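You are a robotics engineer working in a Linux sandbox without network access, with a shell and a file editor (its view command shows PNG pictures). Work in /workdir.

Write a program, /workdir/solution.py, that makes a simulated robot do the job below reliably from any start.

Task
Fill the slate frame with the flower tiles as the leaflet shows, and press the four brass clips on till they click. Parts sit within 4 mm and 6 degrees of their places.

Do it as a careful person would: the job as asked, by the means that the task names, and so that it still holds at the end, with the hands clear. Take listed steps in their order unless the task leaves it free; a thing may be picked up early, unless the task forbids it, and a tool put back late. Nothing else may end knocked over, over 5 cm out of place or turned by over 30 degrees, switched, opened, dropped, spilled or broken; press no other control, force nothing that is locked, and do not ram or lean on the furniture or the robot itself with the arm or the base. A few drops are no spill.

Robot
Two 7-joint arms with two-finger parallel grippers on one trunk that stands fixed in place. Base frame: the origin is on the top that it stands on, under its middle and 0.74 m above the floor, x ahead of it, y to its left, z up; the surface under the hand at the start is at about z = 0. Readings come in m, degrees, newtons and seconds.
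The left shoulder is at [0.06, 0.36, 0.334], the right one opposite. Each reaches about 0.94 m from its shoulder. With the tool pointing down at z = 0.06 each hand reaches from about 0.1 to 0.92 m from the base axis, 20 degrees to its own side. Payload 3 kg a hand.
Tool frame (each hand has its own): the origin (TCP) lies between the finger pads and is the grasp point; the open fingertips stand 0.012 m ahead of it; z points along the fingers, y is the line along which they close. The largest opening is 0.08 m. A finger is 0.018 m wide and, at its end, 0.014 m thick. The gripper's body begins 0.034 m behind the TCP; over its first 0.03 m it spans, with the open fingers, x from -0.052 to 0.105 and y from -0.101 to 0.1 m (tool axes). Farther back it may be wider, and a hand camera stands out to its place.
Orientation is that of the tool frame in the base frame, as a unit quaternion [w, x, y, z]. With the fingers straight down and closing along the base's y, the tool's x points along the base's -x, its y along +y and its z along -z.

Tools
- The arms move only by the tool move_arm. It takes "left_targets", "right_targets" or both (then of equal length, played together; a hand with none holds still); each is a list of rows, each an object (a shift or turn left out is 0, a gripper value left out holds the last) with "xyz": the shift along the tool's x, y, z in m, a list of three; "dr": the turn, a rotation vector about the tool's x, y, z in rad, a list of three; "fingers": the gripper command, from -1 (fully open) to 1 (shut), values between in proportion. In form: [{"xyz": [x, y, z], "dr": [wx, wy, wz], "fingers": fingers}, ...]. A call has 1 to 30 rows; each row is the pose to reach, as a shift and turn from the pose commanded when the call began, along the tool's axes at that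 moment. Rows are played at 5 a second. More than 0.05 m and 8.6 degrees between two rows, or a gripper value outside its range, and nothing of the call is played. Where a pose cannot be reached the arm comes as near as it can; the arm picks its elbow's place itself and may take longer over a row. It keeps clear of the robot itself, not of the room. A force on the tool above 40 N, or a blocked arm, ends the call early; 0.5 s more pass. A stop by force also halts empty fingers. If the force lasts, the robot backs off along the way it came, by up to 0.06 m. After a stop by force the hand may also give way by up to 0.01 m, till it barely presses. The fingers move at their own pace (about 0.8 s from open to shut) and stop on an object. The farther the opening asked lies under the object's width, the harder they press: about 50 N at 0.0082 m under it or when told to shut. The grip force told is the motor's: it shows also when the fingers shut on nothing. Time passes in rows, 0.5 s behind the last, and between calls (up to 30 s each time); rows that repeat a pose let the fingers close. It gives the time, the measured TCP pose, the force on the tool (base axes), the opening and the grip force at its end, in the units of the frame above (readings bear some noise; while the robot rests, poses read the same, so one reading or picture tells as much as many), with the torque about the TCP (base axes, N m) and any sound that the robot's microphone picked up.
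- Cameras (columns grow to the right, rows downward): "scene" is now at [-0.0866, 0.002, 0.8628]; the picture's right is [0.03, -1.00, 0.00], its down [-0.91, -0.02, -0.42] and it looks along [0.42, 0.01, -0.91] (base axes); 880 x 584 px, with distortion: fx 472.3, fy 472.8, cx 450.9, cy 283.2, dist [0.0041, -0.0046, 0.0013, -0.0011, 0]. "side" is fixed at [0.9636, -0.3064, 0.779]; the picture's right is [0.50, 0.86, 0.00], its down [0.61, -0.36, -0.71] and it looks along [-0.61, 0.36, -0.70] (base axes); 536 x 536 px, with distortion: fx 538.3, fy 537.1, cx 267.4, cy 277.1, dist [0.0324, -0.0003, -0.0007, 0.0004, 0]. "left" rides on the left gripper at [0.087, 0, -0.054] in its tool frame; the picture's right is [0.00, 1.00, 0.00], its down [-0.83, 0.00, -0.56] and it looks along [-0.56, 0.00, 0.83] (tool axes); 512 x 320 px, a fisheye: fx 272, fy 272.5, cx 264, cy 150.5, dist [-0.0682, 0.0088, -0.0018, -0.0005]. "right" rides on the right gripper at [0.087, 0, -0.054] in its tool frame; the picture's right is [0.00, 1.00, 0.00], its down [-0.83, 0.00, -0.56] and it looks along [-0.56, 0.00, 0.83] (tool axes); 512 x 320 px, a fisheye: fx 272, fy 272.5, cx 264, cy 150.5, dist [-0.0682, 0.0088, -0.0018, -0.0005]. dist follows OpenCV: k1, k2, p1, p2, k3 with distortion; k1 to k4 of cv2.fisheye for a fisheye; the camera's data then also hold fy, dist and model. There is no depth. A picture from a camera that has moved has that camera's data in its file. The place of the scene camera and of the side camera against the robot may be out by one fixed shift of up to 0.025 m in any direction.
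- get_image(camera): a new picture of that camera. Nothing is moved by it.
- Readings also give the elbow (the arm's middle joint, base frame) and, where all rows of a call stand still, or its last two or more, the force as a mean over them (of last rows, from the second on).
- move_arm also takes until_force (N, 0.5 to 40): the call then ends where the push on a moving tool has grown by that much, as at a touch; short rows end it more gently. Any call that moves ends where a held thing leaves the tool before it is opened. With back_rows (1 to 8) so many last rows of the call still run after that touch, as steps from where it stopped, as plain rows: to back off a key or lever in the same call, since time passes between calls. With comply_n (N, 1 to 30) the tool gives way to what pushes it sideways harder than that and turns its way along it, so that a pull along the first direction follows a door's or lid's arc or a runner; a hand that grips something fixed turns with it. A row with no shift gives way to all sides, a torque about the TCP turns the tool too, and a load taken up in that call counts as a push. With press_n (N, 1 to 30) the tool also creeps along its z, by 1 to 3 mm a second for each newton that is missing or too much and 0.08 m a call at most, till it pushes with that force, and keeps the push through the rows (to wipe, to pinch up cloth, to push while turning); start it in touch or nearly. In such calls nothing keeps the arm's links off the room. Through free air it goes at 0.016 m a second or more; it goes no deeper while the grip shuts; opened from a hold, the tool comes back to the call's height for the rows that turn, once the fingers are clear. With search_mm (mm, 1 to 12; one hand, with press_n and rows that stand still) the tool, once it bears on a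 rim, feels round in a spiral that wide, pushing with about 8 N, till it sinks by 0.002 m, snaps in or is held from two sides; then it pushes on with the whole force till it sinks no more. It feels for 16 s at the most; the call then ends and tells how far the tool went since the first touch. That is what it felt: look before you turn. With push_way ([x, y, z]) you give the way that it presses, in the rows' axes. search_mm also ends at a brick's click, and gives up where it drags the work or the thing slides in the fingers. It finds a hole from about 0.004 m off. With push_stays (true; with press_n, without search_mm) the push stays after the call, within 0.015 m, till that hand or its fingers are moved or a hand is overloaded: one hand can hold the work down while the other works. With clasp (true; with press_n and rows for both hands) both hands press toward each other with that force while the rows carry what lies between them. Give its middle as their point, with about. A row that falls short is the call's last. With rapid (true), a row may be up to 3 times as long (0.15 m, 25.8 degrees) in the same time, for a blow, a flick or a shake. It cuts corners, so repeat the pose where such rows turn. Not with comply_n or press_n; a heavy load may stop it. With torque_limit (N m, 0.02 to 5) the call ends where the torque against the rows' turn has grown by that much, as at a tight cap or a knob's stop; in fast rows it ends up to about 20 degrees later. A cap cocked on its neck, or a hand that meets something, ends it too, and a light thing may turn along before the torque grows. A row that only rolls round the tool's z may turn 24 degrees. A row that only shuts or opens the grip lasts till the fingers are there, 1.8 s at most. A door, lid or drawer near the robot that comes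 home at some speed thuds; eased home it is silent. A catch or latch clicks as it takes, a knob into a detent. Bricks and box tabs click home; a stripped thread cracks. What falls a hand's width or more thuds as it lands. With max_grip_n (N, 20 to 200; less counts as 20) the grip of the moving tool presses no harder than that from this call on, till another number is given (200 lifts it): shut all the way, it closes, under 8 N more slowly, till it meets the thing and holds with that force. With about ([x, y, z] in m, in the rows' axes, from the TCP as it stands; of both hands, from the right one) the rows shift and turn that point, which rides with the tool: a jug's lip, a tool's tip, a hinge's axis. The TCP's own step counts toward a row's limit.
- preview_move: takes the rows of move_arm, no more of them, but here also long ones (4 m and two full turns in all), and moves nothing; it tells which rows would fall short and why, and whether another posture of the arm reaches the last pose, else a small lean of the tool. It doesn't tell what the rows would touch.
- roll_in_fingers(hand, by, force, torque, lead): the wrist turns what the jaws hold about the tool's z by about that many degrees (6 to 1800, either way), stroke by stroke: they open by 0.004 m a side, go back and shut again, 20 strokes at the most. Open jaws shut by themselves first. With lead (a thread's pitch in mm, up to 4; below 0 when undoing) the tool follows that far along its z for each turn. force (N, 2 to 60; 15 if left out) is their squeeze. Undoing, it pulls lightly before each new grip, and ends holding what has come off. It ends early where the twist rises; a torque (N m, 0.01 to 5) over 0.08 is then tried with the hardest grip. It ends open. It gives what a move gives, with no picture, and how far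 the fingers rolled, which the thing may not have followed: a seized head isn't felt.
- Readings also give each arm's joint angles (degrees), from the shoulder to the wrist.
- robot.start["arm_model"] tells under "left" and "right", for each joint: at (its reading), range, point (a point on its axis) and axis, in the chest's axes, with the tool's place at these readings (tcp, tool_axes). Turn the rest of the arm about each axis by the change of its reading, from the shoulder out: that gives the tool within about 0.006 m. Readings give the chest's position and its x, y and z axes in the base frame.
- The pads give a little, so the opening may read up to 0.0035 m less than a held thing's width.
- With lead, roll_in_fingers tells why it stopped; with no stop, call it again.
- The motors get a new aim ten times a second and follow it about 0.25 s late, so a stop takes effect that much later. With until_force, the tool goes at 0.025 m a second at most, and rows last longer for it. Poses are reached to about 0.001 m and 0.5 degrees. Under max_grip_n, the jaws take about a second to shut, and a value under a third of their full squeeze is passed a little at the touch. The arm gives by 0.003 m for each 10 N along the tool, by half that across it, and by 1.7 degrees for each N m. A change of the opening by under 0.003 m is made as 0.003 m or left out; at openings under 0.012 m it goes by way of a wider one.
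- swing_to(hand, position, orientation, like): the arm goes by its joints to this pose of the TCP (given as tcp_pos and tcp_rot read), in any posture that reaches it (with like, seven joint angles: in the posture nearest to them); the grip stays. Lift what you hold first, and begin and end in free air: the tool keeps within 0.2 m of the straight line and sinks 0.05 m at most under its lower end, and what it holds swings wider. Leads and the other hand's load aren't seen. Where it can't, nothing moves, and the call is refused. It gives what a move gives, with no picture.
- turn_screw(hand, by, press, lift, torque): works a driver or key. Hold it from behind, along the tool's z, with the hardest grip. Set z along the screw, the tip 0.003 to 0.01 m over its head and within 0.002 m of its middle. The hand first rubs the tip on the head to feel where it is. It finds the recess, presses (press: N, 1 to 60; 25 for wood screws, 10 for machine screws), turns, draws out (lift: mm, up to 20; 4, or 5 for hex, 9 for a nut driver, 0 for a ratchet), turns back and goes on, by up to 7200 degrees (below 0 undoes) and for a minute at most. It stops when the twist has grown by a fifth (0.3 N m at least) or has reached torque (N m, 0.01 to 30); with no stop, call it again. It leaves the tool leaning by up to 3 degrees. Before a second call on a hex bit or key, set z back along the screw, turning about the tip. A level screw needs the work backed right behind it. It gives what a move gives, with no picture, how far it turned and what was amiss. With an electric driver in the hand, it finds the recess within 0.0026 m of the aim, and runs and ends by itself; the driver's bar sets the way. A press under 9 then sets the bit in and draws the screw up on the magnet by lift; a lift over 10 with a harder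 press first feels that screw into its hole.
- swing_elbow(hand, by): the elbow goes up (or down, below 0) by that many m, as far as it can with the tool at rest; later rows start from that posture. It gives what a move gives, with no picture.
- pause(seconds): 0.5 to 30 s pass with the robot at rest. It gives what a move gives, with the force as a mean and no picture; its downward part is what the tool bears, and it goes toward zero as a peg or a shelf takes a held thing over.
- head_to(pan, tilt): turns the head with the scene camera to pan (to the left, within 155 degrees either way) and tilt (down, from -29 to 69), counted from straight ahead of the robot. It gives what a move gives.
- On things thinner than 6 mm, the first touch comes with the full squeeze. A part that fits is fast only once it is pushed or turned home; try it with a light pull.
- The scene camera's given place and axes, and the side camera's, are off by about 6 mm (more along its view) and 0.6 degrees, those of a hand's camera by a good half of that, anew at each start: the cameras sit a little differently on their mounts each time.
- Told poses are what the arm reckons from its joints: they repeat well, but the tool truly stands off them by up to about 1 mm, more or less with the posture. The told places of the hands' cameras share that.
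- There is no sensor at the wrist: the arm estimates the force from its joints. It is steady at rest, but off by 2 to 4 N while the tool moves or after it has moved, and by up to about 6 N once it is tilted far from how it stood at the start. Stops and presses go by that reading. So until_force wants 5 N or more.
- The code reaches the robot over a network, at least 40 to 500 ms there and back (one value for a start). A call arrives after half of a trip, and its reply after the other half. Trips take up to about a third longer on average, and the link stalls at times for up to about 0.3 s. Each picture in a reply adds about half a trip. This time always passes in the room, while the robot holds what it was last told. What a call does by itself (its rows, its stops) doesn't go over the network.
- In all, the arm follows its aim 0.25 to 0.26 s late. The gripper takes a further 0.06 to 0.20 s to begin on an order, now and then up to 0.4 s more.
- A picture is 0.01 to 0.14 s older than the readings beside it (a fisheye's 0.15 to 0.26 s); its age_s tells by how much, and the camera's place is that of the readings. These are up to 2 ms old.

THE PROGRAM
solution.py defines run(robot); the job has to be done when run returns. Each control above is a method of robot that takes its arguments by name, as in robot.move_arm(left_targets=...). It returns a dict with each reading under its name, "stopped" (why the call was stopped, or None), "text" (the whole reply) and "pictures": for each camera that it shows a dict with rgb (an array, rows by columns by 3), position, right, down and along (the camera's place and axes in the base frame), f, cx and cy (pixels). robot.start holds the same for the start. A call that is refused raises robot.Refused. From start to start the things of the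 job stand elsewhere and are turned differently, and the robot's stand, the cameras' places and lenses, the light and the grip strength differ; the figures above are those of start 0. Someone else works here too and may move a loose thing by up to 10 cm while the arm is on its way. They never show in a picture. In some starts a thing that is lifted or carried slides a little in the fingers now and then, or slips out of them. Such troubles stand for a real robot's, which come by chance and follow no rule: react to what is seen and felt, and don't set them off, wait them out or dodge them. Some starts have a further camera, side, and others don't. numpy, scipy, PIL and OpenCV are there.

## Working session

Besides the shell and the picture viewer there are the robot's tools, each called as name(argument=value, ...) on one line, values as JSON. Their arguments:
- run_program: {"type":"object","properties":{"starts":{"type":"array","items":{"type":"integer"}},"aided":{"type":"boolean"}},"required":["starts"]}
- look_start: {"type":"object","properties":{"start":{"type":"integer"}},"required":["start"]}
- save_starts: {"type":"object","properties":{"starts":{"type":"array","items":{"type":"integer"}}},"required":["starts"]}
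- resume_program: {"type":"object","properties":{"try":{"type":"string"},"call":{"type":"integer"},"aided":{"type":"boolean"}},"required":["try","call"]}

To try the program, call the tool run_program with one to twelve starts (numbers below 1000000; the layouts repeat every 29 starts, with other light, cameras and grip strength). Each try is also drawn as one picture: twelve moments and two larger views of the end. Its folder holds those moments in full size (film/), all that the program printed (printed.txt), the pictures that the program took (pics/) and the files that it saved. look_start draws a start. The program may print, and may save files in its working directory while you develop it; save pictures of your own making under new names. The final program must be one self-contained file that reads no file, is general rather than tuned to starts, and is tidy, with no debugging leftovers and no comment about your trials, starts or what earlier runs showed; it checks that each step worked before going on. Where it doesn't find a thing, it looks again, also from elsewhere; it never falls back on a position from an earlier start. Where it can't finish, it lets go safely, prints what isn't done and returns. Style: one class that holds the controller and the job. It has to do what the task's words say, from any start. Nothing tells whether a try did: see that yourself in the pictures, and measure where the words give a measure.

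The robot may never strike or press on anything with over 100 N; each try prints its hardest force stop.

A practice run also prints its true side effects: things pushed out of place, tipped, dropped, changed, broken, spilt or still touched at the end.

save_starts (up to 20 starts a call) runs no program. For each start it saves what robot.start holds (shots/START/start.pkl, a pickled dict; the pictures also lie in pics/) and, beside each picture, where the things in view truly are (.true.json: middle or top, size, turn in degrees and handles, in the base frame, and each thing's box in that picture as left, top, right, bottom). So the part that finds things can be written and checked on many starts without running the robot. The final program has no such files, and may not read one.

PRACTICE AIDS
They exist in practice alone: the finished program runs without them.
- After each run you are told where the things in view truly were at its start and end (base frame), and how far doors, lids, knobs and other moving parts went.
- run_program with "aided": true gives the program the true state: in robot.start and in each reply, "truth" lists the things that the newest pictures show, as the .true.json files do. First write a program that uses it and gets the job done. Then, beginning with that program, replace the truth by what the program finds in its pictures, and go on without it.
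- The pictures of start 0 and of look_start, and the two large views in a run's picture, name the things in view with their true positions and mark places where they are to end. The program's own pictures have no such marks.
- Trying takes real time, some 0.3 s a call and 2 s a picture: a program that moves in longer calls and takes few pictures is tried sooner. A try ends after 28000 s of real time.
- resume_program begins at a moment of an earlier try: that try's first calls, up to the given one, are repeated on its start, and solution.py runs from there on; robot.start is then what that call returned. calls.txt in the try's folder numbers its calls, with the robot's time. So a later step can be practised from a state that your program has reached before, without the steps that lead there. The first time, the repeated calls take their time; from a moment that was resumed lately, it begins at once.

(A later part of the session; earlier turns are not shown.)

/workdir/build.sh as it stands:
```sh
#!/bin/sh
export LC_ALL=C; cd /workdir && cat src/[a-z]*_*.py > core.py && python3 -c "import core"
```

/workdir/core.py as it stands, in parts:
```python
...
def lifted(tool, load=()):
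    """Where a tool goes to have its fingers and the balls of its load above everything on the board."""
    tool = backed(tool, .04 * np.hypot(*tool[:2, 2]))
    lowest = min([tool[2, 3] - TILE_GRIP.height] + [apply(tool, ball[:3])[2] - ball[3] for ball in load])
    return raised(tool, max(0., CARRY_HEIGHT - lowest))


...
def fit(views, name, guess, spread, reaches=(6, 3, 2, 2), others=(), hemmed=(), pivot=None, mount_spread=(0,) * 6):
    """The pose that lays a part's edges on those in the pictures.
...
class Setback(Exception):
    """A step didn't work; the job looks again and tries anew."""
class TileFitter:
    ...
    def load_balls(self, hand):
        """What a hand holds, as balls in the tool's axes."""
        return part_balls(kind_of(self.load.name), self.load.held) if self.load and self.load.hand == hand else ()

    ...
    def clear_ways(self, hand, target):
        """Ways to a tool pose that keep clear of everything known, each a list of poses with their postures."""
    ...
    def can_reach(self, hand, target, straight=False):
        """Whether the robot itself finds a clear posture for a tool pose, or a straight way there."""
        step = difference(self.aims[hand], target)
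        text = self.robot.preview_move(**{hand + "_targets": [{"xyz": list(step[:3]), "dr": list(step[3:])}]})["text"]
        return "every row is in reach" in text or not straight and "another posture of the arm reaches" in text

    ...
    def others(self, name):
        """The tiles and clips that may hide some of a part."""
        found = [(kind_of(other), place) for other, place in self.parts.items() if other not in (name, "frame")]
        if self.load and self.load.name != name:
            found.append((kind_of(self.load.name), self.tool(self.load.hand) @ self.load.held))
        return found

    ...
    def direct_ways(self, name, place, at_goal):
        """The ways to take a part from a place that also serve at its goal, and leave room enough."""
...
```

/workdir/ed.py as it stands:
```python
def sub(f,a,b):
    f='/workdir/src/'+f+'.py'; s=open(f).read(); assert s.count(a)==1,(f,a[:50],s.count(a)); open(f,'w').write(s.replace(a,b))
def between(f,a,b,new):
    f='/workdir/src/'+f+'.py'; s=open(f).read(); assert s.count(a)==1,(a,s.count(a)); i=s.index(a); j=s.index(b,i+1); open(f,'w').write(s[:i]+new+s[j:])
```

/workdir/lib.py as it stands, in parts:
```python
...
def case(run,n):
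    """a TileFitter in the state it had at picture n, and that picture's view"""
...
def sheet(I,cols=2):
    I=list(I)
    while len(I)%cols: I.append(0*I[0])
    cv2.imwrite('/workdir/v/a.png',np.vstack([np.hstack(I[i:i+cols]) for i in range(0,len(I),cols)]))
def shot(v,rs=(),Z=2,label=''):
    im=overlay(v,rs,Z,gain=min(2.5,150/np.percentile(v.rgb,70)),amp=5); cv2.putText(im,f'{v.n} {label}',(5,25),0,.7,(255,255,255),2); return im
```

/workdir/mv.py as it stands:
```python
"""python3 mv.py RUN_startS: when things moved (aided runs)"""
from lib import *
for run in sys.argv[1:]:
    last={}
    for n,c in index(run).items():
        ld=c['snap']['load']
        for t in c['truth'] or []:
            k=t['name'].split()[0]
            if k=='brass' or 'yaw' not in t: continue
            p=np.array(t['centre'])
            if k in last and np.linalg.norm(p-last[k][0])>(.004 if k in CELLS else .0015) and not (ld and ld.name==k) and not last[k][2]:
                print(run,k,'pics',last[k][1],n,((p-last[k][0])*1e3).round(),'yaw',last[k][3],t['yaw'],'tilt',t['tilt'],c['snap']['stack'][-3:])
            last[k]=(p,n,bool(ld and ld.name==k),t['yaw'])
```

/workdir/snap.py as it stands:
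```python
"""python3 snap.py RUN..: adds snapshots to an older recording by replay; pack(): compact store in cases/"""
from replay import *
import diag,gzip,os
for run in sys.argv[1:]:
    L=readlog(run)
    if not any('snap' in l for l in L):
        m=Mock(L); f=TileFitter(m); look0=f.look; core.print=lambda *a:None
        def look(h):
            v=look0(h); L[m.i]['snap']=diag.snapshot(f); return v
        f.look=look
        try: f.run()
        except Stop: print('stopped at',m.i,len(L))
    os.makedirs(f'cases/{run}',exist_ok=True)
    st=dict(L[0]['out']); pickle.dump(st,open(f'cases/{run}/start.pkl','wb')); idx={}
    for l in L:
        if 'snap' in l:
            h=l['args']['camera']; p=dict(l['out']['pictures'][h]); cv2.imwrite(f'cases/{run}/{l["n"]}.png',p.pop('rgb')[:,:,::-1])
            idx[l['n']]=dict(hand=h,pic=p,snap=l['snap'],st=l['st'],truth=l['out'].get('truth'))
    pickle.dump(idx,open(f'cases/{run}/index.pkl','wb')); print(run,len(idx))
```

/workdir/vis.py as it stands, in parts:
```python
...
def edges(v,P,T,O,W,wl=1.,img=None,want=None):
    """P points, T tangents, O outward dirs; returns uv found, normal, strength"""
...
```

```bash
cd /workdir && cat > e1.py <<'E'
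from ed import sub
sub('d_control','''        if last is None:
            raise Setback("a pose is out of reach")
''','''        if last is None:
            return
''')
sub('f_job','''                if (eases[j] > .006 and self.direct_ways(name, places[j], at_goal)
                        and self.can_reach(hand, places[j] @ grip)):''','''                tool = places[j] @ grip
                if (eases[j] > .006 and self.direct_ways(name, places[j], at_goal) and self.can_reach(hand, tool)
                        and any(self.clear_ways(hand, lifted(tool, self.load_balls(hand))))):''')
E
python3 e1.py && ./build.sh && OMP_NUM_THREADS=1 python3 fake.py 4 5 | tail -8; cat wrapper.py; cat diag.py | head -80
```

```text
4 calls 312 drags 0 12s OK
import sys; sys.path.insert(0,'/workdir')
import importlib, traceback, builtins, time
import core; importlib.reload(core)
from rec import Rec
import diag
def run(robot):
    r=Rec(robot); f=core.TileFitter(r); core.print=lambda *a:(r.say('PRINT',*a),builtins.print(*a))
    diag.attach(f,r)
    try: f.run()
    except Exception: r.say(traceback.format_exc()); print(traceback.format_exc()[-600:])
    finally: r.save()
"""dev only: logs estimates against the truth"""
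import numpy as np, core, time
from core import *
U=np.array([1e3]*3+[57.3]*3)
def true_pose(t):
    n=t['name'].split()[0]
    if n in CELLS:
        mid=(OUTLINES[n].min(0)+OUTLINES[n].max(0))/2
        return level([*t['centre'][:2],t['centre'][2]-t['size'][2]/2],t['yaw'])@pose([*-mid,0])
    return level([*t['centre'][:2],t['centre'][2]-t['size'][2]/2],t['yaw'])
def err(r,name,p):
    T=[t for t in (r.truth or []) if {'frame':'slate'}.get(name,kind_of(name)) in t['name']]
    if not T: return ''
    t=min(T,key=lambda t:apart(true_pose(t),p)); g=true_pose(t)
    return 'ERR %s dyaw %.1f tilt %.0f/%d'%(((p[:3,3]-g[:3,3])*1e3).round(1),0 if 'clip' in name else (yaw_of(p)-yaw_of(g)+180)%360-180,tilt_of(p),t['tilt'])
def attach(f,r):
    np.set_printoptions(precision=2,suppress=True,linewidth=200)
    fit0=core.fit; last={}
    def fit(*a,**k):
        last['r']=fit0(*a,**k); return last['r']
    core.fit=fit
    def wrap(n,after):
        g=getattr(f,n)
        def h(*a,**k):
            r.tag=n; t=time.process_time()
            try: return g(*a,**k)
            finally:
                try: r.say('#',n,'%.1fs'%(time.process_time()-t),after(*a,**k))
                except Exception as e: r.say('#',n,'diag',repr(e))
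        setattr(f,n,h)
    wrap('survey',lambda names:'foot %.3f\n'%f.leaflet[0,3]+'\n'.join('#   %s %s %s'%(n,(f.parts[n][:3,3]*1e3).round(0),err(r,n,f.parts[n])) if n in f.parts else '#   %s MISSING'%n for n in names))
    wrap('calibrate',lambda h:'%s sup %.2f mount %s %s'%(h,last['r'].support,f.mount_errors[h]*U,err(r,'frame',f.parts['frame'])))
    wrap('follow_frame',lambda v:'sup %.2f doubt %s at %s %.2f %s'%(last['r'].support,(last['r'].doubt*U)[[0,1,5]],f.parts['frame'][:2,3]*1e3,yaw_of(f.parts['frame']),err(r,'frame',f.parts['frame'])))
    wrap('find_again',lambda n,v:'%s lastsup %.2f %s'%(n,last['r'].support,err(r,n,f.parts[n])))
    def ld(*a):
        l=f.load; d=difference(inverse(pose(UP*grip_of(l.name).height,pointing(heading(inverse(l.held))))),l.held)
        return '%s sup %.2f held %s head %.1f tilt %.1f %s'%(l.name,last['r'].support,l.held[:3,3]*1e3,heading(inverse(l.held)),180-tilt_of(l.held),err(r,l.name,f.tool(l.hand)@l.held))
    wrap('watch_load',ld); wrap('take',ld)
    wrap('plan',lambda n,a:n); wrap('free_spot',lambda *a:'')
    look0=f.look
    def look(h):
        v=look0(h); r.log[-1]['snap']=snapshot(f); return v
    f.look=look
def snapshot(f):
    import copy,traceback
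    d=copy.deepcopy({k:getattr(f,k) for k in ('mount_errors','aims','woods','leaflet','parts','fitted','load','frame_axis')})
    d['stack']=[x.name for x in traceback.extract_stack() if x.filename.endswith('core.py')]
    return d
```

```bash
cd /workdir && cp wrapper.py solution.py
```

```text
(no output)
```

run_program(starts=[40,53,39,43], aided=true)

```text
start 40: the program ran to its end; ended at 720 s after 464 calls; force stops 0; side effects: none; picture: runs/028_start40/film.png
truly, at the start (base frame, m): slate frame middle [0.32, -0.07, 0.028], turned -90.0 degrees; green flower tile middle [0.227, -0.394, 0.028], turned -79.0 degrees; yellow flower tile middle [0.369, 0.125, 0.026], turned -125.0 degrees; blue flower tile middle [0.434, -0.269, 0.028], turned -179.0 degrees; pink flower tile middle [0.2, 0.24, 0.024], turned -127.0 degrees; red flower tile middle [0.261, -0.278, 0.026], turned -110.0 degrees; teal flower tile middle [0.378, 0.322, 0.028], turned -73.0 degrees; orange flower tile middle [0.192, 0.127, 0.022], turned 107.0 degrees; purple flower tile middle [0.41, -0.443, 0.028], turned 43.0 degrees; brass clip middle [0.45, 0.13, 0.02], turned 138.0 degrees; brass clip middle [0.512, -0.129, 0.02], turned -5.0 degrees; brass clip middle [0.52, 0.064, 0.02], turned 177.0 degrees; brass clip middle [0.454, 0.077, 0.02], turned -110.0 degrees; tile panel leaflet middle [0.652, -0.07, 0.133], turned -90.0 degrees; panel ware board middle [0.375, -0.07, 0.006], turned -90.0 degrees; ink pad middle [0.888, -0.17, 0.147], turned 0.0 degrees
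truly, at the end (base frame, m): slate frame middle [0.32, -0.07, 0.028], turned -90.0 degrees; green flower tile middle [0.297, 0.011, 0.044], turned -90.0 degrees; yellow flower tile middle [0.296, -0.043, 0.042], turned -91.0 degrees; blue flower tile middle [0.296, -0.098, 0.044], turned -90.0 degrees; pink flower tile middle [0.295, -0.15, 0.042], turned -90.0 degrees; red flower tile middle [0.344, 0.01, 0.042], turned -90.0 degrees; teal flower tile middle [0.344, -0.043, 0.044], turned -90.0 degrees; orange flower tile middle [0.344, -0.099, 0.042], turned -90.0 degrees; purple flower tile middle [0.347, -0.151, 0.044], turned -90.0 degrees; brass clip middle [0.256, -0.014, 0.045], turned -103.0 degrees; brass clip middle [0.384, -0.126, 0.045], turned 13.0 degrees; brass clip middle [0.256, -0.126, 0.045], turned -3.0 degrees; brass clip middle [0.384, -0.014, 0.045], turned -6.0 degrees
All tiles and clips are fitted.

start 53: the program ran to its end; ended at 1349 s after 753 calls; force stops 0; side effects: none; picture: runs/028_start53/film.png
truly, at the start (base frame, m): slate frame middle [0.206, -0.07, 0.026], turned -87.0 degrees; green flower tile middle [0.182, -0.394, 0.022], turned -80.0 degrees; yellow flower tile middle [0.427, 0.126, 0.026], turned 94.0 degrees; blue flower tile middle [0.363, -0.274, 0.028], turned 0.0 degrees; pink flower tile middle [0.263, 0.306, 0.026], turned -145.0 degrees; red flower tile middle [0.261, -0.278, 0.026], turned -110.0 degrees; teal flower tile middle [0.424, 0.308, 0.028], turned 145.0 degrees; orange flower tile middle [0.165, 0.145, 0.014], turned -66.0 degrees; purple flower tile middle [0.423, -0.403, 0.028], turned 85.0 degrees; brass clip middle [0.509, 0.041, 0.02], turned 59.0 degrees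; brass clip middle [0.418, -0.031, 0.02], turned 15.0 degrees; brass clip middle [0.505, -0.213, 0.02], turned -47.0 degrees; brass clip middle [0.459, -0.266, 0.02], turned 18.0 degrees; rubber stamp middle [0.848, -0.26, 0.179], turned -90.0 degrees; tile panel leaflet middle [0.652, -0.07, 0.133], turned -90.0 degrees; delivery note middle [0.883, -0.48, 0.14], its own corners [[0.809, -0.585, 0.14], [0.957, -0.585, 0.14], [0.957, -0.375, 0.14], [0.809, -0.375, 0.14]], 100% lying open
truly, at the end (base frame, m): slate frame middle [0.268, -0.027, 0.027], turned -94.0 degrees; green flower tile middle [0.25, 0.054, 0.042], turned -95.0 degrees; yellow flower tile middle [0.246, 0.001, 0.041], turned -95.0 degrees; blue flower tile middle [0.241, -0.054, 0.042], turned -94.0 degrees; pink flower tile middle [0.239, -0.106, 0.041], turned -95.0 degrees; red flower tile middle [0.297, 0.052, 0.042], turned -94.0 degrees; teal flower tile middle [0.294, 0.0, 0.043], turned -94.0 degrees; orange flower tile middle [0.29, -0.056, 0.042], turned -94.0 degrees; purple flower tile middle [0.29, -0.11, 0.043], turned -94.0 degrees; brass clip middle [0.208, 0.033, 0.042], turned -134.0 degrees; brass clip middle [0.335, 0.024, 0.045], turned 76.0 degrees; brass clip middle [0.328, -0.088, 0.045], turned -68.0 degrees; brass clip middle [0.2, -0.079, 0.042], turned 177.0 degrees
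teal: it lies otherwise than was thought
blue: it didn't go in
clip 4: the frame isn't where it was
All tiles and clips are fitted.

start 39: the program ran to its end; ended at 935 s after 577 calls; force stops 0; side effects: none; picture: runs/028_start39/film.png
truly, at the start (base frame, m): slate frame middle [0.229, -0.145, 0.027], turned 174.0 degrees; green flower tile middle [0.23, -0.445, 0.028], turned -47.0 degrees; yellow flower tile middle [0.478, 0.063, 0.026], turned -76.0 degrees; blue flower tile middle [0.363, -0.324, 0.028], turned 0.0 degrees; pink flower tile middle [0.222, 0.273, 0.026], turned 43.0 degrees; red flower tile middle [0.186, -0.306, 0.021], turned 141.0 degrees; teal flower tile middle [0.41, 0.221, 0.028], turned 101.0 degrees; orange flower tile middle [0.216, 0.055, 0.026], turned -86.0 degrees; purple flower tile middle [0.434, -0.477, 0.028], turned 11.0 degrees; brass clip middle [0.526, -0.031, 0.02], turned 91.0 degrees; brass clip middle [0.515, -0.256, 0.02], turned -97.0 degrees; brass clip middle [0.437, -0.072, 0.02], turned -44.0 degrees; brass clip middle [0.522, -0.162, 0.02], turned -155.0 degrees; tile panel leaflet middle [0.652, -0.12, 0.133], turned -90.0 degrees; panel ware board middle [0.375, -0.12, 0.006], turned -90.0 degrees; rubber stamp middle [0.848, -0.31, 0.179], turned -90.0 degrees
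truly, at the end (base frame, m): slate frame middle [0.265, -0.094, 0.027], turned 167.0 degrees; green flower tile middle [0.348, -0.088, 0.044], turned 166.0 degrees; yellow flower tile middle [0.296, -0.076, 0.042], turned 166.0 degrees; blue flower tile middle [0.243, -0.064, 0.042], turned 167.0 degrees; pink flower tile middle [0.192, -0.052, 0.04], turned 167.0 degrees; red flower tile middle [0.339, -0.135, 0.042], turned 167.0 degrees; teal flower tile middle [0.287, -0.124, 0.043], turned 167.0 degrees; orange flower tile middle [0.234, -0.111, 0.041], turned 167.0 degrees; purple flower tile middle [0.18, -0.102, 0.041], turned 167.0 degrees; brass clip middle [0.225, -0.019, 0.043], turned -9.0 degrees; brass clip middle [0.196, -0.144, 0.043], turned -113.0 degrees; brass clip middle [0.334, -0.044, 0.044], turned -132.0 degrees; brass clip middle [0.305, -0.169, 0.044], turned 96.0 degrees
red: it slipped out of the fingers
clip 4: it slipped out of the fingers
All tiles and clips are fitted.

start 43: the program ran to its end; ended at 955 s after 571 calls; force stops 0; side effects: none; picture: runs/028_start43/film.png
truly, at the start (base frame, m): slate frame middle [0.242, -0.167, 0.027], turned 167.0 degrees; green flower tile middle [0.214, -0.511, 0.028], turned 149.0 degrees; yellow flower tile middle [0.45, -0.018, 0.026], turned -176.0 degrees; blue flower tile middle [0.385, -0.356, 0.028], turned -62.0 degrees; pink flower tile middle [0.197, 0.249, 0.026], turned 84.0 degrees; red flower tile middle [0.252, -0.35, 0.026], turned -110.0 degrees; teal flower tile middle [0.479, 0.095, 0.028], turned -44.0 degrees; orange flower tile middle [0.228, 0.011, 0.026], turned 68.0 degrees; purple flower tile middle [0.401, -0.466, 0.028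], turned 162.0 degrees; brass clip middle [0.442, -0.089, 0.02], turned -3.0 degrees; brass clip middle [0.485, -0.204, 0.02], turned 175.0 degrees; brass clip middle [0.494, -0.298, 0.02], turned -37.0 degrees; brass clip middle [0.479, -0.142, 0.02], turned 104.0 degrees; tile panel leaflet middle [0.657, -0.173, 0.133], turned -90.0 degrees; ink pad middle [0.888, -0.27, 0.147], turned 0.0 degrees; panel ware board middle [0.365, -0.141, 0.006], turned -90.0 degrees
truly, at the end (base frame, m): slate frame middle [0.276, -0.135, 0.027], turned 159.0 degrees; green flower tile middle [0.36, -0.141, 0.044], turned 159.0 degrees; yellow flower tile middle [0.311, -0.122, 0.042], turned 159.0 degrees; blue flower tile middle [0.26, -0.102, 0.043], turned 159.0 degrees; pink flower tile middle [0.209, -0.084, 0.041], turned 159.0 degrees; red flower tile middle [0.343, -0.185, 0.042], turned 159.0 degrees; teal flower tile middle [0.294, -0.167, 0.043], turned 159.0 degrees; orange flower tile middle [0.241, -0.147, 0.041], turned 159.0 degrees; purple flower tile middle [0.19, -0.131, 0.042], turned 159.0 degrees; brass clip middle [0.351, -0.095, 0.045], turned -173.0 degrees; brass clip middle [0.305, -0.215, 0.044], turned 21.0 degrees; brass clip middle [0.201, -0.174, 0.043], turned -179.0 degrees; brass clip middle [0.247, -0.055, 0.043], turned 113.0 degrees
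All tiles and clips are fitted.
```

```bash
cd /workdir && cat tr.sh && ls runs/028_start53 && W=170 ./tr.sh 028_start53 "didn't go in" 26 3
```

```text
#!/bin/sh
# tr.sh RUN pattern before after [nth]
f=$(ls -d /workdir/runs/$1*|head -1)/trace.txt
n=$(grep -n -- "$2" $f | sed -n "${5:-1}p" | cut -d: -f1)
sed -n "$((n-$3)),$((n+$4))p" $f | sed -e "s/, /,/g; s/  */ /g; s/'until_force'/uf/; s/stopped: //; s/stops so far: [0-9]*,the hardest at [0-9]* N//; s/the force on the tool changed by as much as was asked.*/TOUCH/; s/the force on the tool passed its limit.*/LIMIT/" | cut -c1-${W:-230}
calls.txt
film
film.png
pics
printed.txt
rec.pkl.gz
solution.py
trace.txt
407 740.8 swing l [0.3731,-0.2707,0.1006] F [2.4,1.1,-2.0] w 0.0436 0.0 
pic 408
# find_again 0.2s blue lastsup 1.00 ERR [0.4 1.9 0. ] dyaw -0.0 tilt 0/0
409 743.2 move_ l [0.374,-0.2705,0.0675] F [1.5,0.1,0.5] w 0.0436 0.1 {uf: 12} 
pic 410
# find_again 0.1s blue lastsup 0.93 ERR [ 0.2 1.8 -0. ] dyaw -0.2 tilt 0/0
411 745.4 move_ l [0.3742,-0.2707,0.0359] F [1.6,1.5,-0.5] w 0.0436 0.0 {uf: 12} 
412 747.0 move_ l [0.3741,-0.2708,0.036] F [1.6,1.1,-0.6] w 0.0246 48.5 
pic 413
# take 0.3s blue sup 1.00 held [ 0.25 2.19 24. ] head 135.1 tilt 0.1 ERR [-0.9 -0.6 0. ] dyaw -0.2 tilt 0/0
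414 749.4 move_ l [0.3737,-0.2702,0.0971] F [0.5,1.3,-1.9] w 0.0242 48.8 
415 756.7 swing l [0.2455,-0.056,0.1204] F [2.3,0.4,1.0] w 0.0241 48.6 
416 757.6 swing l [0.2455,-0.0561,0.0958] F [2.1,-0.7,-0.9] w 0.0241 49.2 
pic 417
# watch_load 0.0s blue sup 0.65 held [ 0.32 1.83 24.3 ] head 135.9 tilt 0.3 ERR [-0.4 -0.4 1.5] dyaw 1.3 tilt 1/9
# follow_frame 0.0s sup 1.00 doubt [0.14 0.12 0.09] at [271.08 -25.34] -92.93 ERR [0.1 1.7 1.5] dyaw 0.1 tilt 1/1
418 759.9 move_ l [0.2452,-0.0557,0.0648] F [1.2,1.8,1.0] w 0.0241 49.6 {uf: 9} 
pic 419
# follow_frame 0.0s sup 1.00 doubt [0.14 0.13 0.08] at [271.17 -25.48] -92.85 ERR [0.2 1.5 1.5] dyaw 0.1 tilt 1/1
420 760.9 move_ l [0.2452,-0.0556,0.0649] F [1.2,1.6,1.0] w 0.0241 48.8 {uf: 9} 
421 762.7 move_ l [0.2452,-0.0564,0.0569] F [1.6,1.8,1.6] w 0.0241 48.7 {uf: 9} stopped in row 6 (left hand): TOUCH
gap blue [ 0.3 -0.9 5.1] 0.0051301119402829935
422 764.3 move_ l [0.2452,-0.0564,0.0567] F [-0.7,3.7,13.1] w 0.0241 48.7 {'press_n': 14} 
gap blue [ 0.3 -1.1 4.9] 0.00492244978126084
423 781.1 move_ l [0.2423,-0.051,0.0571] F [3.9,6.8,10.5] w 0.0237 48.8 {'press_n': 10,'search_mm': 4} the left tool went since the first touch: [-0.003,0.0052,0.0002]
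gap blue [-2.2 4. 5.3] 0.005301595403346741
PRINT blue: it didn't go in
424 783.0 move_ l [0.2405,-0.0516,0.0949] F [2.1,2.8,-1.5] w 0.0237 48.8 
# free_spot 0.2s 
426 784.4 swing l [0.2409,-0.0519,0.1193] F [1.1,1.3,-1.5] w 0.0237 49.2 
```

```bash
cd /workdir && W=170 ./tr.sh 028_start53 "frame isn't where" 22 6; python3 mv.py 028_start53 | tail -20
```

```text
589 1061.8 swing l [0.468,-0.2632,0.0929] F [1.2,0.3,0.9] w 0.029 0.1 
pic 590
# find_again 0.1s clip 4 lastsup 0.92 ERR [-0.1 1.4 0. ] dyaw 0.0 tilt 0/0
591 1064.9 move_ l [0.4677,-0.2633,0.0606] F [1.1,0.4,0.5] w 0.029 0.0 {uf: 12} 
pic 592
# find_again 0.0s clip 4 lastsup 0.93 ERR [-0.3 1.3 -0. ] dyaw 0.0 tilt 0/0
593 1067.2 move_ l [0.4679,-0.264,0.0284] F [2.7,-0.1,-0.7] w 0.029 0.0 {uf: 12} 
594 1068.8 move_ l [0.468,-0.2641,0.0287] F [2.7,0.2,-0.6] w 0.0157 48.8 
pic 595
# take 0.7s clip 4 sup 1.00 held [ 0.15 0.73 16.7 ] head 120.0 tilt 0.3 ERR [-0.6 0.3 0. ] dyaw 0.0 tilt 0/0
596 1071.6 move_ l [0.4674,-0.2632,0.1061] F [1.1,2.2,-1.6] w 0.0157 49.0 
597 1078.5 swing l [0.2005,-0.0811,0.1135] F [1.1,2.7,-1.7] w 0.0157 49.0 
598 1079.4 swing l [0.2007,-0.081,0.0884] F [0.2,0.1,0.8] w 0.0157 49.0 
pic 599
# watch_load 0.0s clip 4 sup 1.00 held [ 0.59 0.72 18.25] head 120.0 tilt 0.3 ERR [0.5 0.8 0.1] dyaw 0.0 tilt 1/2
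# follow_frame 0.0s sup 0.68 doubt [0.22 0.26 0.21] at [268.2 -26.16] -93.63 ERR [0.2 0.8 1.4] dyaw 0.4 tilt 1/1
600 1081.2 move_ l [0.2005,-0.0787,0.0659] F [-0.4,0.1,0.4] w 0.0157 48.9 {uf: 9} 
pic 601
602 1083.3 move_ l [0.2005,-0.0786,0.1084] F [0.8,0.5,-2.1] w 0.0157 49.4 
603 1085.6 swing l [0.3698,-0.0264,0.3003] F [-1.5,0.0,-1.3] w 0.0157 49.1 
pic 604
# follow_frame 0.2s sup 0.46 doubt [0.35 0.48 0.42] at [268.2 -26.16] -93.63 ERR [0.2 0.8 1.4] dyaw 0.4 tilt 1/1
PRINT clip 4: the frame isn't where it was
605 1087.3 move_ l [0.3816,-0.0262,0.3184] F [-2.3,-1.9,-1.1] w 0.0157 49.0 
# free_spot 0.2s 
607 1089.7 swing l [0.4825,-0.006,0.1088] F [1.1,-0.3,1.4] w 0.0157 48.9 
608 1092.5 move_ l [0.4823,-0.0062,0.0535] F [0.9,0.5,-0.3] w 0.0157 49.0 {uf: 9} 
609 1094.7 move_ l [0.4823,-0.0063,0.0309] F [0.1,1.6,1.2] w 0.0157 49.0 {uf: 9} stopped in row 8 (left hand): TOUCH
610 1096.2 move_ l [0.4823,-0.0063,0.0308] F [0.5,1.4,0.8] w 0.0257 0.0 Traceback (most recent call last):
  File "/workdir/mv.py", line 5, in <module>
    for n,c in index(run).items():
               ~~~~~^^^^^
  File "/workdir/lib.py", line 35, in index
    if run not in _C: _C[run]=(pickle.load(open(f'/workdir/cases/{run}/index.pkl','rb')),pickle.load(open(f'/workdir/cases/{run}/start.pkl','rb')))
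                                           ~~~~^^^^^^^^^^^^^^^^^^^^^^^^^^^^^^^^^^^^^^^^
FileNotFoundError: [Errno 2] No such file or directory: '/workdir/cases/028_start53/index.pkl'
```

```bash
cd /workdir && python3 snap.py 028_start53 | tail -2; cat lib.py | sed -n 25,90p; python3 mv.py 028_start53 | tail
```

```text
028_start53 175
    im=cv2.resize(np.clip(v.rgb*gain,0,255).astype('u1'),None,fx=Z,fy=Z,interpolation=cv2.INTER_CUBIC)[:,:,::-1].copy()
    for r in results:
        for i,e in r.edges.items():
            if e.view is v:
                res=((project(v,apply(r.pose,e.local),pose(r.step[14+3*i:17+3*i])@nudged(v.camera,r.mount))-e.pixels)*e.across).sum(1)
                for p,a,b in zip(e.pixels,e.across,res):
                    p=(p+.5)*Z-.5; cv2.circle(im,tuple(np.rint(p).astype(int)),1,(0,255,0),-1); cv2.line(im,tuple(np.rint(p).astype(int)),tuple(np.rint(p+a*b*amp).astype(int)),(0,0,255),1)
    return im
_C={}
def index(run):
    if run not in _C: _C[run]=(pickle.load(open(f'/workdir/cases/{run}/index.pkl','rb')),pickle.load(open(f'/workdir/cases/{run}/start.pkl','rb')))
    return _C[run][0]
def case(run,n):
    """a TileFitter in the state it had at picture n, and that picture's view"""
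    import copy
    from types import SimpleNamespace as NS
    c=index(run)[n]; f=TileFitter(NS(start=_C[run][1],say=lambda *a:None))
    f.__dict__.update(copy.deepcopy(c['snap'])); f.readings.update(c['st']); h=c['hand']
    p=dict(c['pic'],rgb=cv2.imread(f'/workdir/cases/{run}/{n}.png')[:,:,::-1].copy())
    v=make_view(h,p,f.told_mounts[h],f.mount_errors[h],f.opening(h)); v.n=n; v.truth=c['truth']; f.truth=c['truth']
    return f,v
def sheet(I,cols=2):
    I=list(I)
    while len(I)%cols: I.append(0*I[0])
    cv2.imwrite('/workdir/v/a.png',np.vstack([np.hstack(I[i:i+cols]) for i in range(0,len(I),cols)]))
def shot(v,rs=(),Z=2,label=''):
    im=overlay(v,rs,Z,gain=min(2.5,150/np.percentile(v.rgb,70)),amp=5); cv2.putText(im,f'{v.n} {label}',(5,25),0,.7,(255,255,255),2); return im
028_start53 yellow pics 112 121 [13.  1.  0.] yaw 94.0 93.0 tilt 0 ['survey', 'overview', 'gaze']
028_start53 blue pics 112 121 [6. 2. 0.] yaw 0.0 -1.0 tilt 0 ['survey', 'overview', 'gaze']
028_start53 pink pics 112 121 [16.  4.  0.] yaw -145.0 -146.0 tilt 0 ['survey', 'overview', 'gaze']
028_start53 red pics 112 121 [7. 4. 0.] yaw -110.0 -111.0 tilt 0 ['survey', 'overview', 'gaze']
028_start53 teal pics 112 121 [16.  1.  0.] yaw 145.0 144.0 tilt 0 ['survey', 'overview', 'gaze']
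028_start53 purple pics 112 121 [4. 1. 0.] yaw 85.0 84.0 tilt 0 ['survey', 'overview', 'gaze']
028_start53 panel pics 112 123 [10.  2.  0.] yaw -90.0 -91.0 tilt 0 ['survey', 'overview', 'gaze']
028_start53 slate pics 419 438 [-3.  0.  0.] yaw -93.0 -94.0 tilt 1 ['inspect', 'circle_frame', 'gaze']
028_start53 pink pics 419 438 [-4. -1.  0.] yaw -94.0 -95.0 tilt 1 ['inspect', 'circle_frame', 'gaze']
028_start53 purple pics 419 438 [-4. -1.  0.] yaw -93.0 -94.0 tilt 1 ['inspect', 'circle_frame', 'gaze']
```

```bash
cd /workdir && cat src/b_vision.py src/bb_find.py
```

```text
# ---------------------------------------------------------------------------------- pictures

def camera_pose(picture):
    left, _, right = np.linalg.svd(np.array([picture[key] for key in ("right", "down", "along")]).T)
    return pose(picture["position"], left @ right)


def make_view(hand, picture, told_mount, mount_error, opening):
    """A hand camera's picture with its corrected pose and a mask of what the gripper covers."""
    told = camera_pose(picture)
    rgb = picture["rgb"].astype(np.float32)
    view = SimpleNamespace(
        hand=hand, rgb=rgb, camera=nudged(told, mount_error),
        tool=told @ inverse(told_mount), focal=np.array([picture["f"], picture["fy"]]),
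        centre=np.array([picture["cx"], picture["cy"]]), lens=np.r_[picture["dist"][::-1], 1.])
    view.covered = gripper_mask(view, opening)
    return view


def project(view, points, camera=None):
    """The pixels at which the fisheye shows points."""
    camera = view.camera if camera is None else camera
    local = (points - camera[:3, 3]) @ camera[:3, :3]
    radius = np.hypot(local[..., 0], local[..., 1]) + 1e-12
    angle = np.minimum(np.arctan2(radius, local[..., 2]), 1.5)
    scale = angle * np.polyval(view.lens, angle ** 2) / radius
    return local[..., :2] * scale[..., None] * view.focal + view.centre


def slant(view, place):
    """The tangent of the angle between the plumb line and the line of sight to a place."""
    return apart(view.camera, place) / (view.camera[2, 3] - place[2, 3])


def sample(image, pixels, method=cv2.INTER_LINEAR, beyond=0):
    pixels = pixels.astype(np.float32)
    return cv2.remap(image, pixels[..., 0], pixels[..., 1], method, borderValue=beyond)


def is_covered(view, pixels):
    found = sample(view.covered, pixels.reshape(-1, 1, 2) if pixels.ndim < 3 else pixels,
                   cv2.INTER_NEAREST, beyond=1)
    return found.reshape(pixels.shape[:-1]) > 0


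def gripper_mask(view, opening, margin=.003):
    mask = np.zeros(view.rgb.shape[:2], np.uint8)
    for side in (-1, 1):
        for back, front, half, thick in ((-.008, FINGER_TIP, .009, .014), (-.034, -.008, .011, .028)):
            block = [(x, side * (opening / 2 + y), z) for x in (-half - margin, half + margin)
                     for y in np.linspace(-margin, thick + margin, 4)
                     for z in np.linspace(back - margin, front + margin, 4)]
            pixels = project(view, apply(view.tool, block)).astype(np.int32)
            cv2.fillConvexPoly(mask, cv2.convexHull(pixels), 1)
    across = np.linspace(-.11, .11, 21)
    body = [(.022, y, -.031) for y in across] + [(.022, y, -.08) for y in across[::-1]]
    cv2.fillPoly(mask, [project(view, apply(view.tool, body)).astype(np.int32)], 1)
    rows, columns = np.indices(mask.shape)
    mask[np.hypot(*((np.dstack([columns, rows]) - view.centre) / view.focal).T).T > .97] = 1
    mask[:3] = mask[-3:] = mask[:, :3] = mask[:, -3:] = 1
    return mask


def chroma(logs):
    return np.stack([logs[..., 0] - logs[..., 1], logs[..., 1] - logs[..., 2]], -1)


# ---------------------------------------------------------------------------------- exact poses

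def prism_contour(corners, section, count, eye, glazed=False, hemmed=()):
    """Points on an upright prism's outline as seen from eye, their outward normals, and their doubt.

    Of hemmed sides only the top edge shows. A glazed wall that is seen flatly mirrors its
    surroundings, so that the edge may show anywhere on it.
    """
    normals = side_normals(corners)
    ahead = ((eye[:2] - corners) * normals).sum(1)
    outermost = section[np.arctan2(section[:, 0] - ahead[:, None], eye[2] - section[:, 1]).argmax(1)]
    mirrors = (ahead > 0) & (ahead < GRAZE * eye[2]) & glazed
    outermost[mirrors] = section[1:3].mean(0)
    vague = mirrors * ahead / eye[2] * TILE_THICK / 2
    outermost[list(hemmed)], vague[list(hemmed)] = section[-2], 0
    shares = .07 + .86 * (np.arange(count)[:, None] + .5) / count
    points = [at_height(a + (b - a) * shares + normal * out, z)
              for a, b, normal, (out, z) in zip(corners, np.roll(corners, -1, 0), normals, outermost)]
    return np.vstack(points), at_height(np.repeat(normals, count, 0), 0.), np.repeat(vague, count)


def contour(name, eye, hemmed):
    """Like prism_contour for a whole part; also tells which points belong to the frame's pins."""
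    prisms = [prism_contour(OUTLINES[name], *SECTIONS.get(name, SECTIONS["tile"]), eye, name in CELLS, hemmed)]
    if name == "frame":
        prisms += [prism_contour(circle(PIN_RADIUS, 12) + pin, *SECTIONS["pin"], eye) for pin in PINS]
    points, normals, vague = (np.concatenate(column) for column in zip(*prisms))
    return points, normals, vague, np.arange(len(points)) >= len(prisms[0][0])


def behind_grip(name, place, points, eye):
    """Which points a tile's knob and flower, or a clip's hat, hide from the eye."""
    points, eye = apply(inverse(place), points), apply(inverse(place), eye)
    hidden = np.zeros(len(points), bool)
    for radius, z in GRIPS.get(name, GRIPS["tile"]):
        share = (z - points[:, 2]) / (eye[2] - points[:, 2])
        crossing = points[:, :2] + share[:, None] * (eye[:2] - points[:, :2])
        hidden |= (share > 0) & (np.linalg.norm(crossing, axis=1) < radius + .0015)
    return hidden


def hidden_by(parts, points, eye):
    """Which points are hidden by tiles and clips, given as pairs of name and pose."""
    hidden = np.zeros(len(points), bool)
    for name, place in parts:
        local, local_eye = apply(inverse(place), points), apply(inverse(place), eye)
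        for z in (0., BRIM_THICK if name == "clip" else TILE_THICK):
            share = (z - local[:, 2]) / (local_eye[2] - local[:, 2])
            crossing = local + share[:, None] * (local_eye - local)
            hidden |= (z - local[:, 2] > .0025) & (outside(OUTLINES[name], crossing) < .002)
        hidden |= behind_grip(name, place, points, eye)
    return hidden


def frame_contrast(profiles, on_pin):
    """The contrast along colour profiles that run from the slate to wood, or from a pin to the slate."""
    red, green, blue = np.moveaxis((profiles + 12) ** 2, 2, 0)
    bright = red + green
    slate = np.median(np.where(on_pin, bright[:, -1] / blue[:, -1], bright[:, 0] / blue[:, 0]))
    warmth = (bright - .9 * slate * blue) / bright.mean(1)[:, None]
    warmth[on_pin] *= -(bright.mean(1)[:, None] / bright)[on_pin] ** .8
    return (warmth[:, 4:] - warmth[:, :-4]) / .12


def part_contrast(profiles, name):
    """The contrast along colour profiles that run out of a part, and how well it suits the part's edge.

    Inside an edge lies the part's own colour, and outside that colour doesn't come back, as it
    does behind a glint.
    """
    tint = chroma(np.log(profiles + 12))
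    within = tint[:, :tint.shape[1] // 2 - 2].reshape(-1, 2)
    purest = np.argsort(np.linalg.norm(within - USUAL_WOOD - TINTS[name][1], axis=1))[:len(within) // 2]
    foreign = np.linalg.norm(tint - np.median(within[purest], 0), axis=2)
    beyond = np.minimum.accumulate(foreign[:, ::-1], 1)[:, ::-1]
    inner, outer = foreign[:, :-4], foreign[:, 4:]
    suits = (outer > inner) / (1 + (inner / .6) ** 2) * ((beyond[:, 4:] + .02) / (outer + .02)) ** 2
    return np.linalg.norm(tint[:, 4:] - tint[:, :-4], axis=2) / .05, suits


def find_edges(view, name, place, camera, reach, others, hemmed):
    """Where the picture shows the part's edges, within reach (pixels) of where they're expected."""
    eye = camera[:3, 3]
    local, normals, vague, on_pin = contour(name, apply(inverse(place), eye), hemmed)
    points = apply(place, local)
    pixels = project(view, points, camera)
    seen = ~(is_covered(view, pixels) | behind_grip(name, place, points, eye)
             | hidden_by(others, points, eye) | (on_pin & (reach > 5)))
    if not seen.any():
        return None
    along = project(view, apply(place, local + 1e-4 * np.cross(UP, normals)), camera) - pixels
    along /= np.linalg.norm(along, axis=1)[:, None]
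    across = np.c_[-along[:, 1], along[:, 0]]
    offsets = np.arange(-reach - 2, reach + 2.1, .5)
    lines = pixels[seen, None] + offsets[:, None] * across[seen, None]
    profiles = np.maximum(sum(sample(view.rgb, lines + shift * along[seen, None], cv2.INTER_CUBIC)
                              for shift in (-1, 0, 1)) / 3, 0)
    if name == "frame":
        contrast = frame_contrast(profiles, on_pin[seen])
        suits = np.ones_like(contrast)
    else:
        contrast, suits = part_contrast(profiles, name)
    before, peak, after, offsets = contrast[:, :-2], contrast[:, 1:-1], contrast[:, 2:], offsets[3:-3]
    score = ((peak > 1) & (peak >= before) & (peak >= after)) * peak * suits[:, 1:-1] * np.exp(-.5 * (offsets / reach) ** 2)
    shifts = offsets + .25 * (before - after) / np.minimum(before - 2 * peak + after, -1e-6)
    shift, sharp = shifts[np.arange(len(score)), score.argmax(1)], score.max(1) > 0
    found = np.flatnonzero(seen)[sharp]
    vague = vague[found] * view.focal[0] / np.linalg.norm(points[found] - eye, axis=1)
    return SimpleNamespace(view=view, expected=(seen & ~on_pin).sum(), local=local[found], across=across[found],
                           on_pin=on_pin[found], noise=np.hypot(1, 3 * vague),
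                           pixels=pixels[found] + shift[sharp, None] * across[found])


def fit(views, name, guess, spread, reaches=(6, 3, 2, 2), others=(), hemmed=(), pivot=None, mount_spread=(0,) * 6):
    """The pose that lays a part's edges on those in the pictures.

    It may differ from the guess by about spread: shifts and turns in the axes of the pivot, or in
    the part's own. Fitted along are the swell of outlines by blur, the arm's small error in each of
    several views, and with a mount_spread the camera's place on the hand. The result also tells
    which share of the expected edge points was met (support), and how uncertain the pose is (doubt).
    """
    spread = np.r_[spread, mount_spread, SWELL, SWELL * (name == "frame"),
                   np.full(3 * len(views), ARM_ERROR * (len(views) > 1))]
    free = np.flatnonzero(spread)
    step, doubt, support, edges = np.zeros(len(spread)), spread.copy(), 0., {}
    pivot = guess if pivot is None else pivot
    offset = inverse(pivot) @ guess

    def posed(trial):
        return nudged(pivot, trial[:6]) @ offset

    def camera(trial, i):
        return pose(trial[14 + 3 * i:17 + 3 * i]) @ nudged(views[i].camera, trial[6:12])

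    def misfit(trial):
        place = posed(trial)
        return np.concatenate([
            (((project(e.view, apply(place, e.local), camera(trial, i)) - e.pixels) * e.across).sum(1)
             + trial[12 + e.on_pin]) / e.noise for i, e in edges.items()])

    for reach in reaches:
        edges = {i: find_edges(view, name, posed(step), camera(step, i), reach, others, hemmed)
                 for i, view in enumerate(views)}
        edges = {i: e for i, e in edges.items() if e}
        if sum(len(e.local) for e in edges.values()) < 6:
            support = 0.
            break
        for _ in range(4):
            errors = misfit(step)
            slopes = np.array([misfit(step + 1e-3 * unit) - errors for unit in np.diag(spread)[free]]).T / 1e-3
            weights = 1 / (1 + (errors / max(.6, reach / 5)) ** 2) / NOISE ** 2
            normal = slopes.T @ (slopes * weights[:, None]) + np.eye(len(free))
            step[free] -= spread[free] * np.linalg.solve(
                normal, slopes.T @ (weights * errors) + step[free] / spread[free])
        met = (np.abs(misfit(step)) < 1.2) & ~np.concatenate([e.on_pin for e in edges.values()])
        support = met.sum() / max(sum(e.expected for e in edges.values()), 1)
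        doubt[free] = spread[free] * np.sqrt(np.diag(np.linalg.inv(normal)))
    return SimpleNamespace(pose=posed(step), mount=step[6:12], support=support, doubt=doubt[:6],
                           edges=edges, step=step)


# ---------------------------------------------------------------------------------- finding parts

def top_view(view, size=560):
    """The picture laid flat on the plane of the tiles' tops, out to 50 degrees from the plumb line."""
    eye = view.camera[:3, 3]
    step = 2.4 * (eye[2] - MAP_HEIGHT) / size
    places = eye[:2] + step * (np.dstack(np.indices((size, size))) - size / 2)
    pixels = project(view, np.dstack([places, np.full((size, size), MAP_HEIGHT)]))
    seen = ~is_covered(view, pixels) & (np.linalg.norm(places - eye[:2], axis=2) < step * (size / 2 - 2))
    logs = np.log(sample(cv2.GaussianBlur(view.rgb, (0, 0), .8), pixels) + 12)
    return SimpleNamespace(eye=eye, step=step, places=places, seen=seen, tint=chroma(logs), shade=logs.mean(2))


def wood_tint(flat):
    """The tint of the board, which fills most of what lies under the camera."""
    near = flat.seen & (np.linalg.norm(flat.places - flat.eye[:2], axis=2) < .4 * flat.eye[2])
    tints = flat.tint[near]
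    return np.median(tints[tints.sum(1) > np.percentile(tints.sum(1), 80) - .2], 0)


def surfaces(flat, wood):
    """A mask for each surface in a top view."""
    tints = flat.tint[flat.seen] - wood
    nearest = np.full(flat.seen.shape, -1)
    nearest[flat.seen] = np.argmin([segment_distance(tints, *np.float32(ends)) for ends in TINTS.values()], 0)
    masks = {name: nearest == list(TINTS.values()).index(ends) for name, ends in TINTS.items()}
    bright = flat.shade - np.median(flat.shade[masks["wood"]] if masks["wood"].any() else flat.shade)
    masks["frame"], masks["paper"] = masks["grey"] & (bright < -.3), masks["grey"] & (bright > -.15)
    return masks


def morph(flat, mask, operation, width):
    size = 2 * int(width / flat.step / 2) + 1
    return cv2.morphologyEx(mask.astype(np.uint8), operation, cv2.getStructuringElement(cv2.MORPH_ELLIPSE, (size, size)))


def resting_ways(name):
    """The ways in which a part may lie: rotations, heights of its origin, and how unusual each is."""
    if name == "clip":
        rests = [((0, 0), z, .02 * abs(z - BOARD_TOP)) for z in SURFACES]
    elif name == "frame":
        rests = [((0, 0), BOARD_TOP, 0.)] + [(.13 * way, BOARD_TOP, .001) for way in circle(1, 4)]
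    else:
        rests = [((0, 0), z, .02 * abs(z - BOARD_TOP)) for z in SURFACES]
        rests += [(tilt * way, z, .002 * tilt) for tilt, z in ((.18, .007), (.36, .011)) for way in circle(1, 12)]
    yaws = {"clip": [0], "frame": range(0, 180, 2)}.get(name, range(0, 360, 5))
    return [np.array(column) for column in zip(*(
        (turn([*tilt, 0]) @ turn(UP * np.radians(yaw)), z, odd) for tilt, z, odd in rests for yaw in yaws))]


def likely_poses(name, flat, rim, sure):
    """Poses, best first and with their misfits, that explain how far a blob's rim reaches each way."""
    rotations, heights, odd = RESTS[name if name in RESTS else "tile"]
    thick = {"frame": RIM, "clip": BRIM_THICK}.get(name, TILE_THICK)
    body = np.vstack([at_height(OUTLINES[name], z) for z in (0, thick)]
                     + [at_height(circle(HAT_RADIUS, 12), CLIP_HEIGHT)] * (name == "clip"))
    ways = circle(1, 36)
    reach = rim @ ways.T
    valid = reach[sure].max(0, initial=-9) > reach.max(0) - flat.step / 2
    valid &= reach[~sure].max(0, initial=-9) < reach.max(0) - flat.step / 2
    if valid.sum() < 20:
        return []
    ways, reach, eye = ways[valid], reach.max(0)[valid], flat.eye
    scale = ((eye[2] - heights) / (eye[2] - MAP_HEIGHT))[:, None]
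    origins = eye[:2] + ((rim.min(0) + rim.max(0)) / 2 - eye[:2]) * scale
    turned = body @ rotations.transpose(0, 2, 1)
    solver = np.linalg.pinv(ways)
    for _ in range(3):
        shrink = (eye[2] - MAP_HEIGHT) / (eye[2] - heights[:, None] - turned[..., 2])
        shadow = eye[:2] + (turned[..., :2] + origins[:, None] - eye[:2]) * shrink[..., None]
        errors = reach + flat.step / 2 - (shadow @ ways.T).max(1)
        origins = origins + errors @ solver.T * scale
    errors -= np.clip(np.median(errors, 1), -flat.step, flat.step)[:, None]
    misfits = np.abs(errors).mean(1) + odd
    poses = []
    for i in np.argsort(misfits)[:200]:
        place = pose([*origins[i], heights[i]], rotations[i])
        if all(np.linalg.norm(difference(place, other)[3:]) > .5 for other, _ in poses):
            poses.append((place, misfits[i]))
    return poses[:4]


def sightings(flat, masks, name):
    """Where a top view seems to show a part: for each blob its likely poses, best blob first."""
    area = cv2.contourArea(OUTLINES[name].astype(np.float32))
    mask = morph(flat, masks[name], cv2.MORPH_OPEN, .009 if name == "frame" else .004)
    versions = [mask, morph(flat, mask, cv2.MORPH_CLOSE, .04 if name == "frame" else .012)]
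    unsure = morph(flat, ~flat.seen, cv2.MORPH_DILATE, 5 * flat.step) > 0
    found = []
    for version in versions:
        for outline in cv2.findContours(version, cv2.RETR_EXTERNAL, cv2.CHAIN_APPROX_NONE)[0]:
            if .45 < cv2.contourArea(cv2.convexHull(outline)) * flat.step ** 2 / area < 2.2:
                columns, rows = outline[:, 0].T
                found.append(likely_poses(name, flat, flat.places[rows, columns], ~unsure[rows, columns]))
    distinct = []
    for poses in sorted(filter(None, found), key=lambda poses: poses[0][1]):
        if all(apart(poses[0][0], other[0][0]) > .02 for other in distinct):
            distinct.append(poses)
    return distinct


def leaflet_foot(flat, masks):
    """How far ahead the leaflet's foot is at each place where a top view shows it."""
    paper = morph(flat, morph(flat, masks["paper"], cv2.MORPH_CLOSE, .02), cv2.MORPH_OPEN, .035)
    paper &= flat.places[..., 0] > flat.eye[0] + .1
    nearest = flat.places[paper.argmax(0)[paper.any(0)], 0, 0]
    return flat.eye[0] + (nearest - flat.eye[0]) * flat.eye[2] / (flat.eye[2] - MAP_HEIGHT)


def fleck_contrast(view, frame):
    """How much darker the frame's floor is at its flecks than it would be the other way round."""
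    spots = np.array([FLECKS, -FLECKS]).reshape(-1, 1, 2)
    shades = []
    for radii in ((.001, .002, .0025), (.0045, .0055, .0065)):
        points = spots + np.vstack([circle(radius, 16) for radius in radii])
        pixels = project(view, apply(frame, np.dstack([points, np.full(points.shape[:2], FLOOR)])))
        shades.append(np.log(sample(view.rgb, pixels).mean(2) + 1).mean(1))
    darker = np.clip(shades[1] - shades[0], -.03, .03) * ~is_covered(view, pixels).any(1)
    return darker[:len(FLECKS)].sum() - darker[len(FLECKS):].sum()


RESTS = {name: resting_ways(name) for name in ("frame", "tile", "clip")}
```

```bash
cd /workdir && cat > e2.py <<'E'
from lib import *
import core
I=[]
for n in (599,601,417,419):
    f,v=case('028_start53',n)
    r=fit([v],'frame',f.parts['frame'],(.002,.002,0,0,0,.01),(5,3,2,2),f.others('frame'))
    print(n,r.support,sum(e.expected for e in r.edges.values()),(r.doubt*1e3).round(2))
    I.append(shot(v,[r],Z=1.6 and 2,label='%.2f'%r.support))
sheet(I)
E
python3 e2.py
```

```text
599 0.6822429906542056 107 [0.22 0.26 0.   0.   0.   3.67]
601 0.5375 80 [0.31 0.38 0.   0.   0.   5.28]
417 1.0 106 [0.14 0.12 0.   0.   0.   1.56]
419 1.0 92 [0.14 0.13 0.   0.   0.   1.46]
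```

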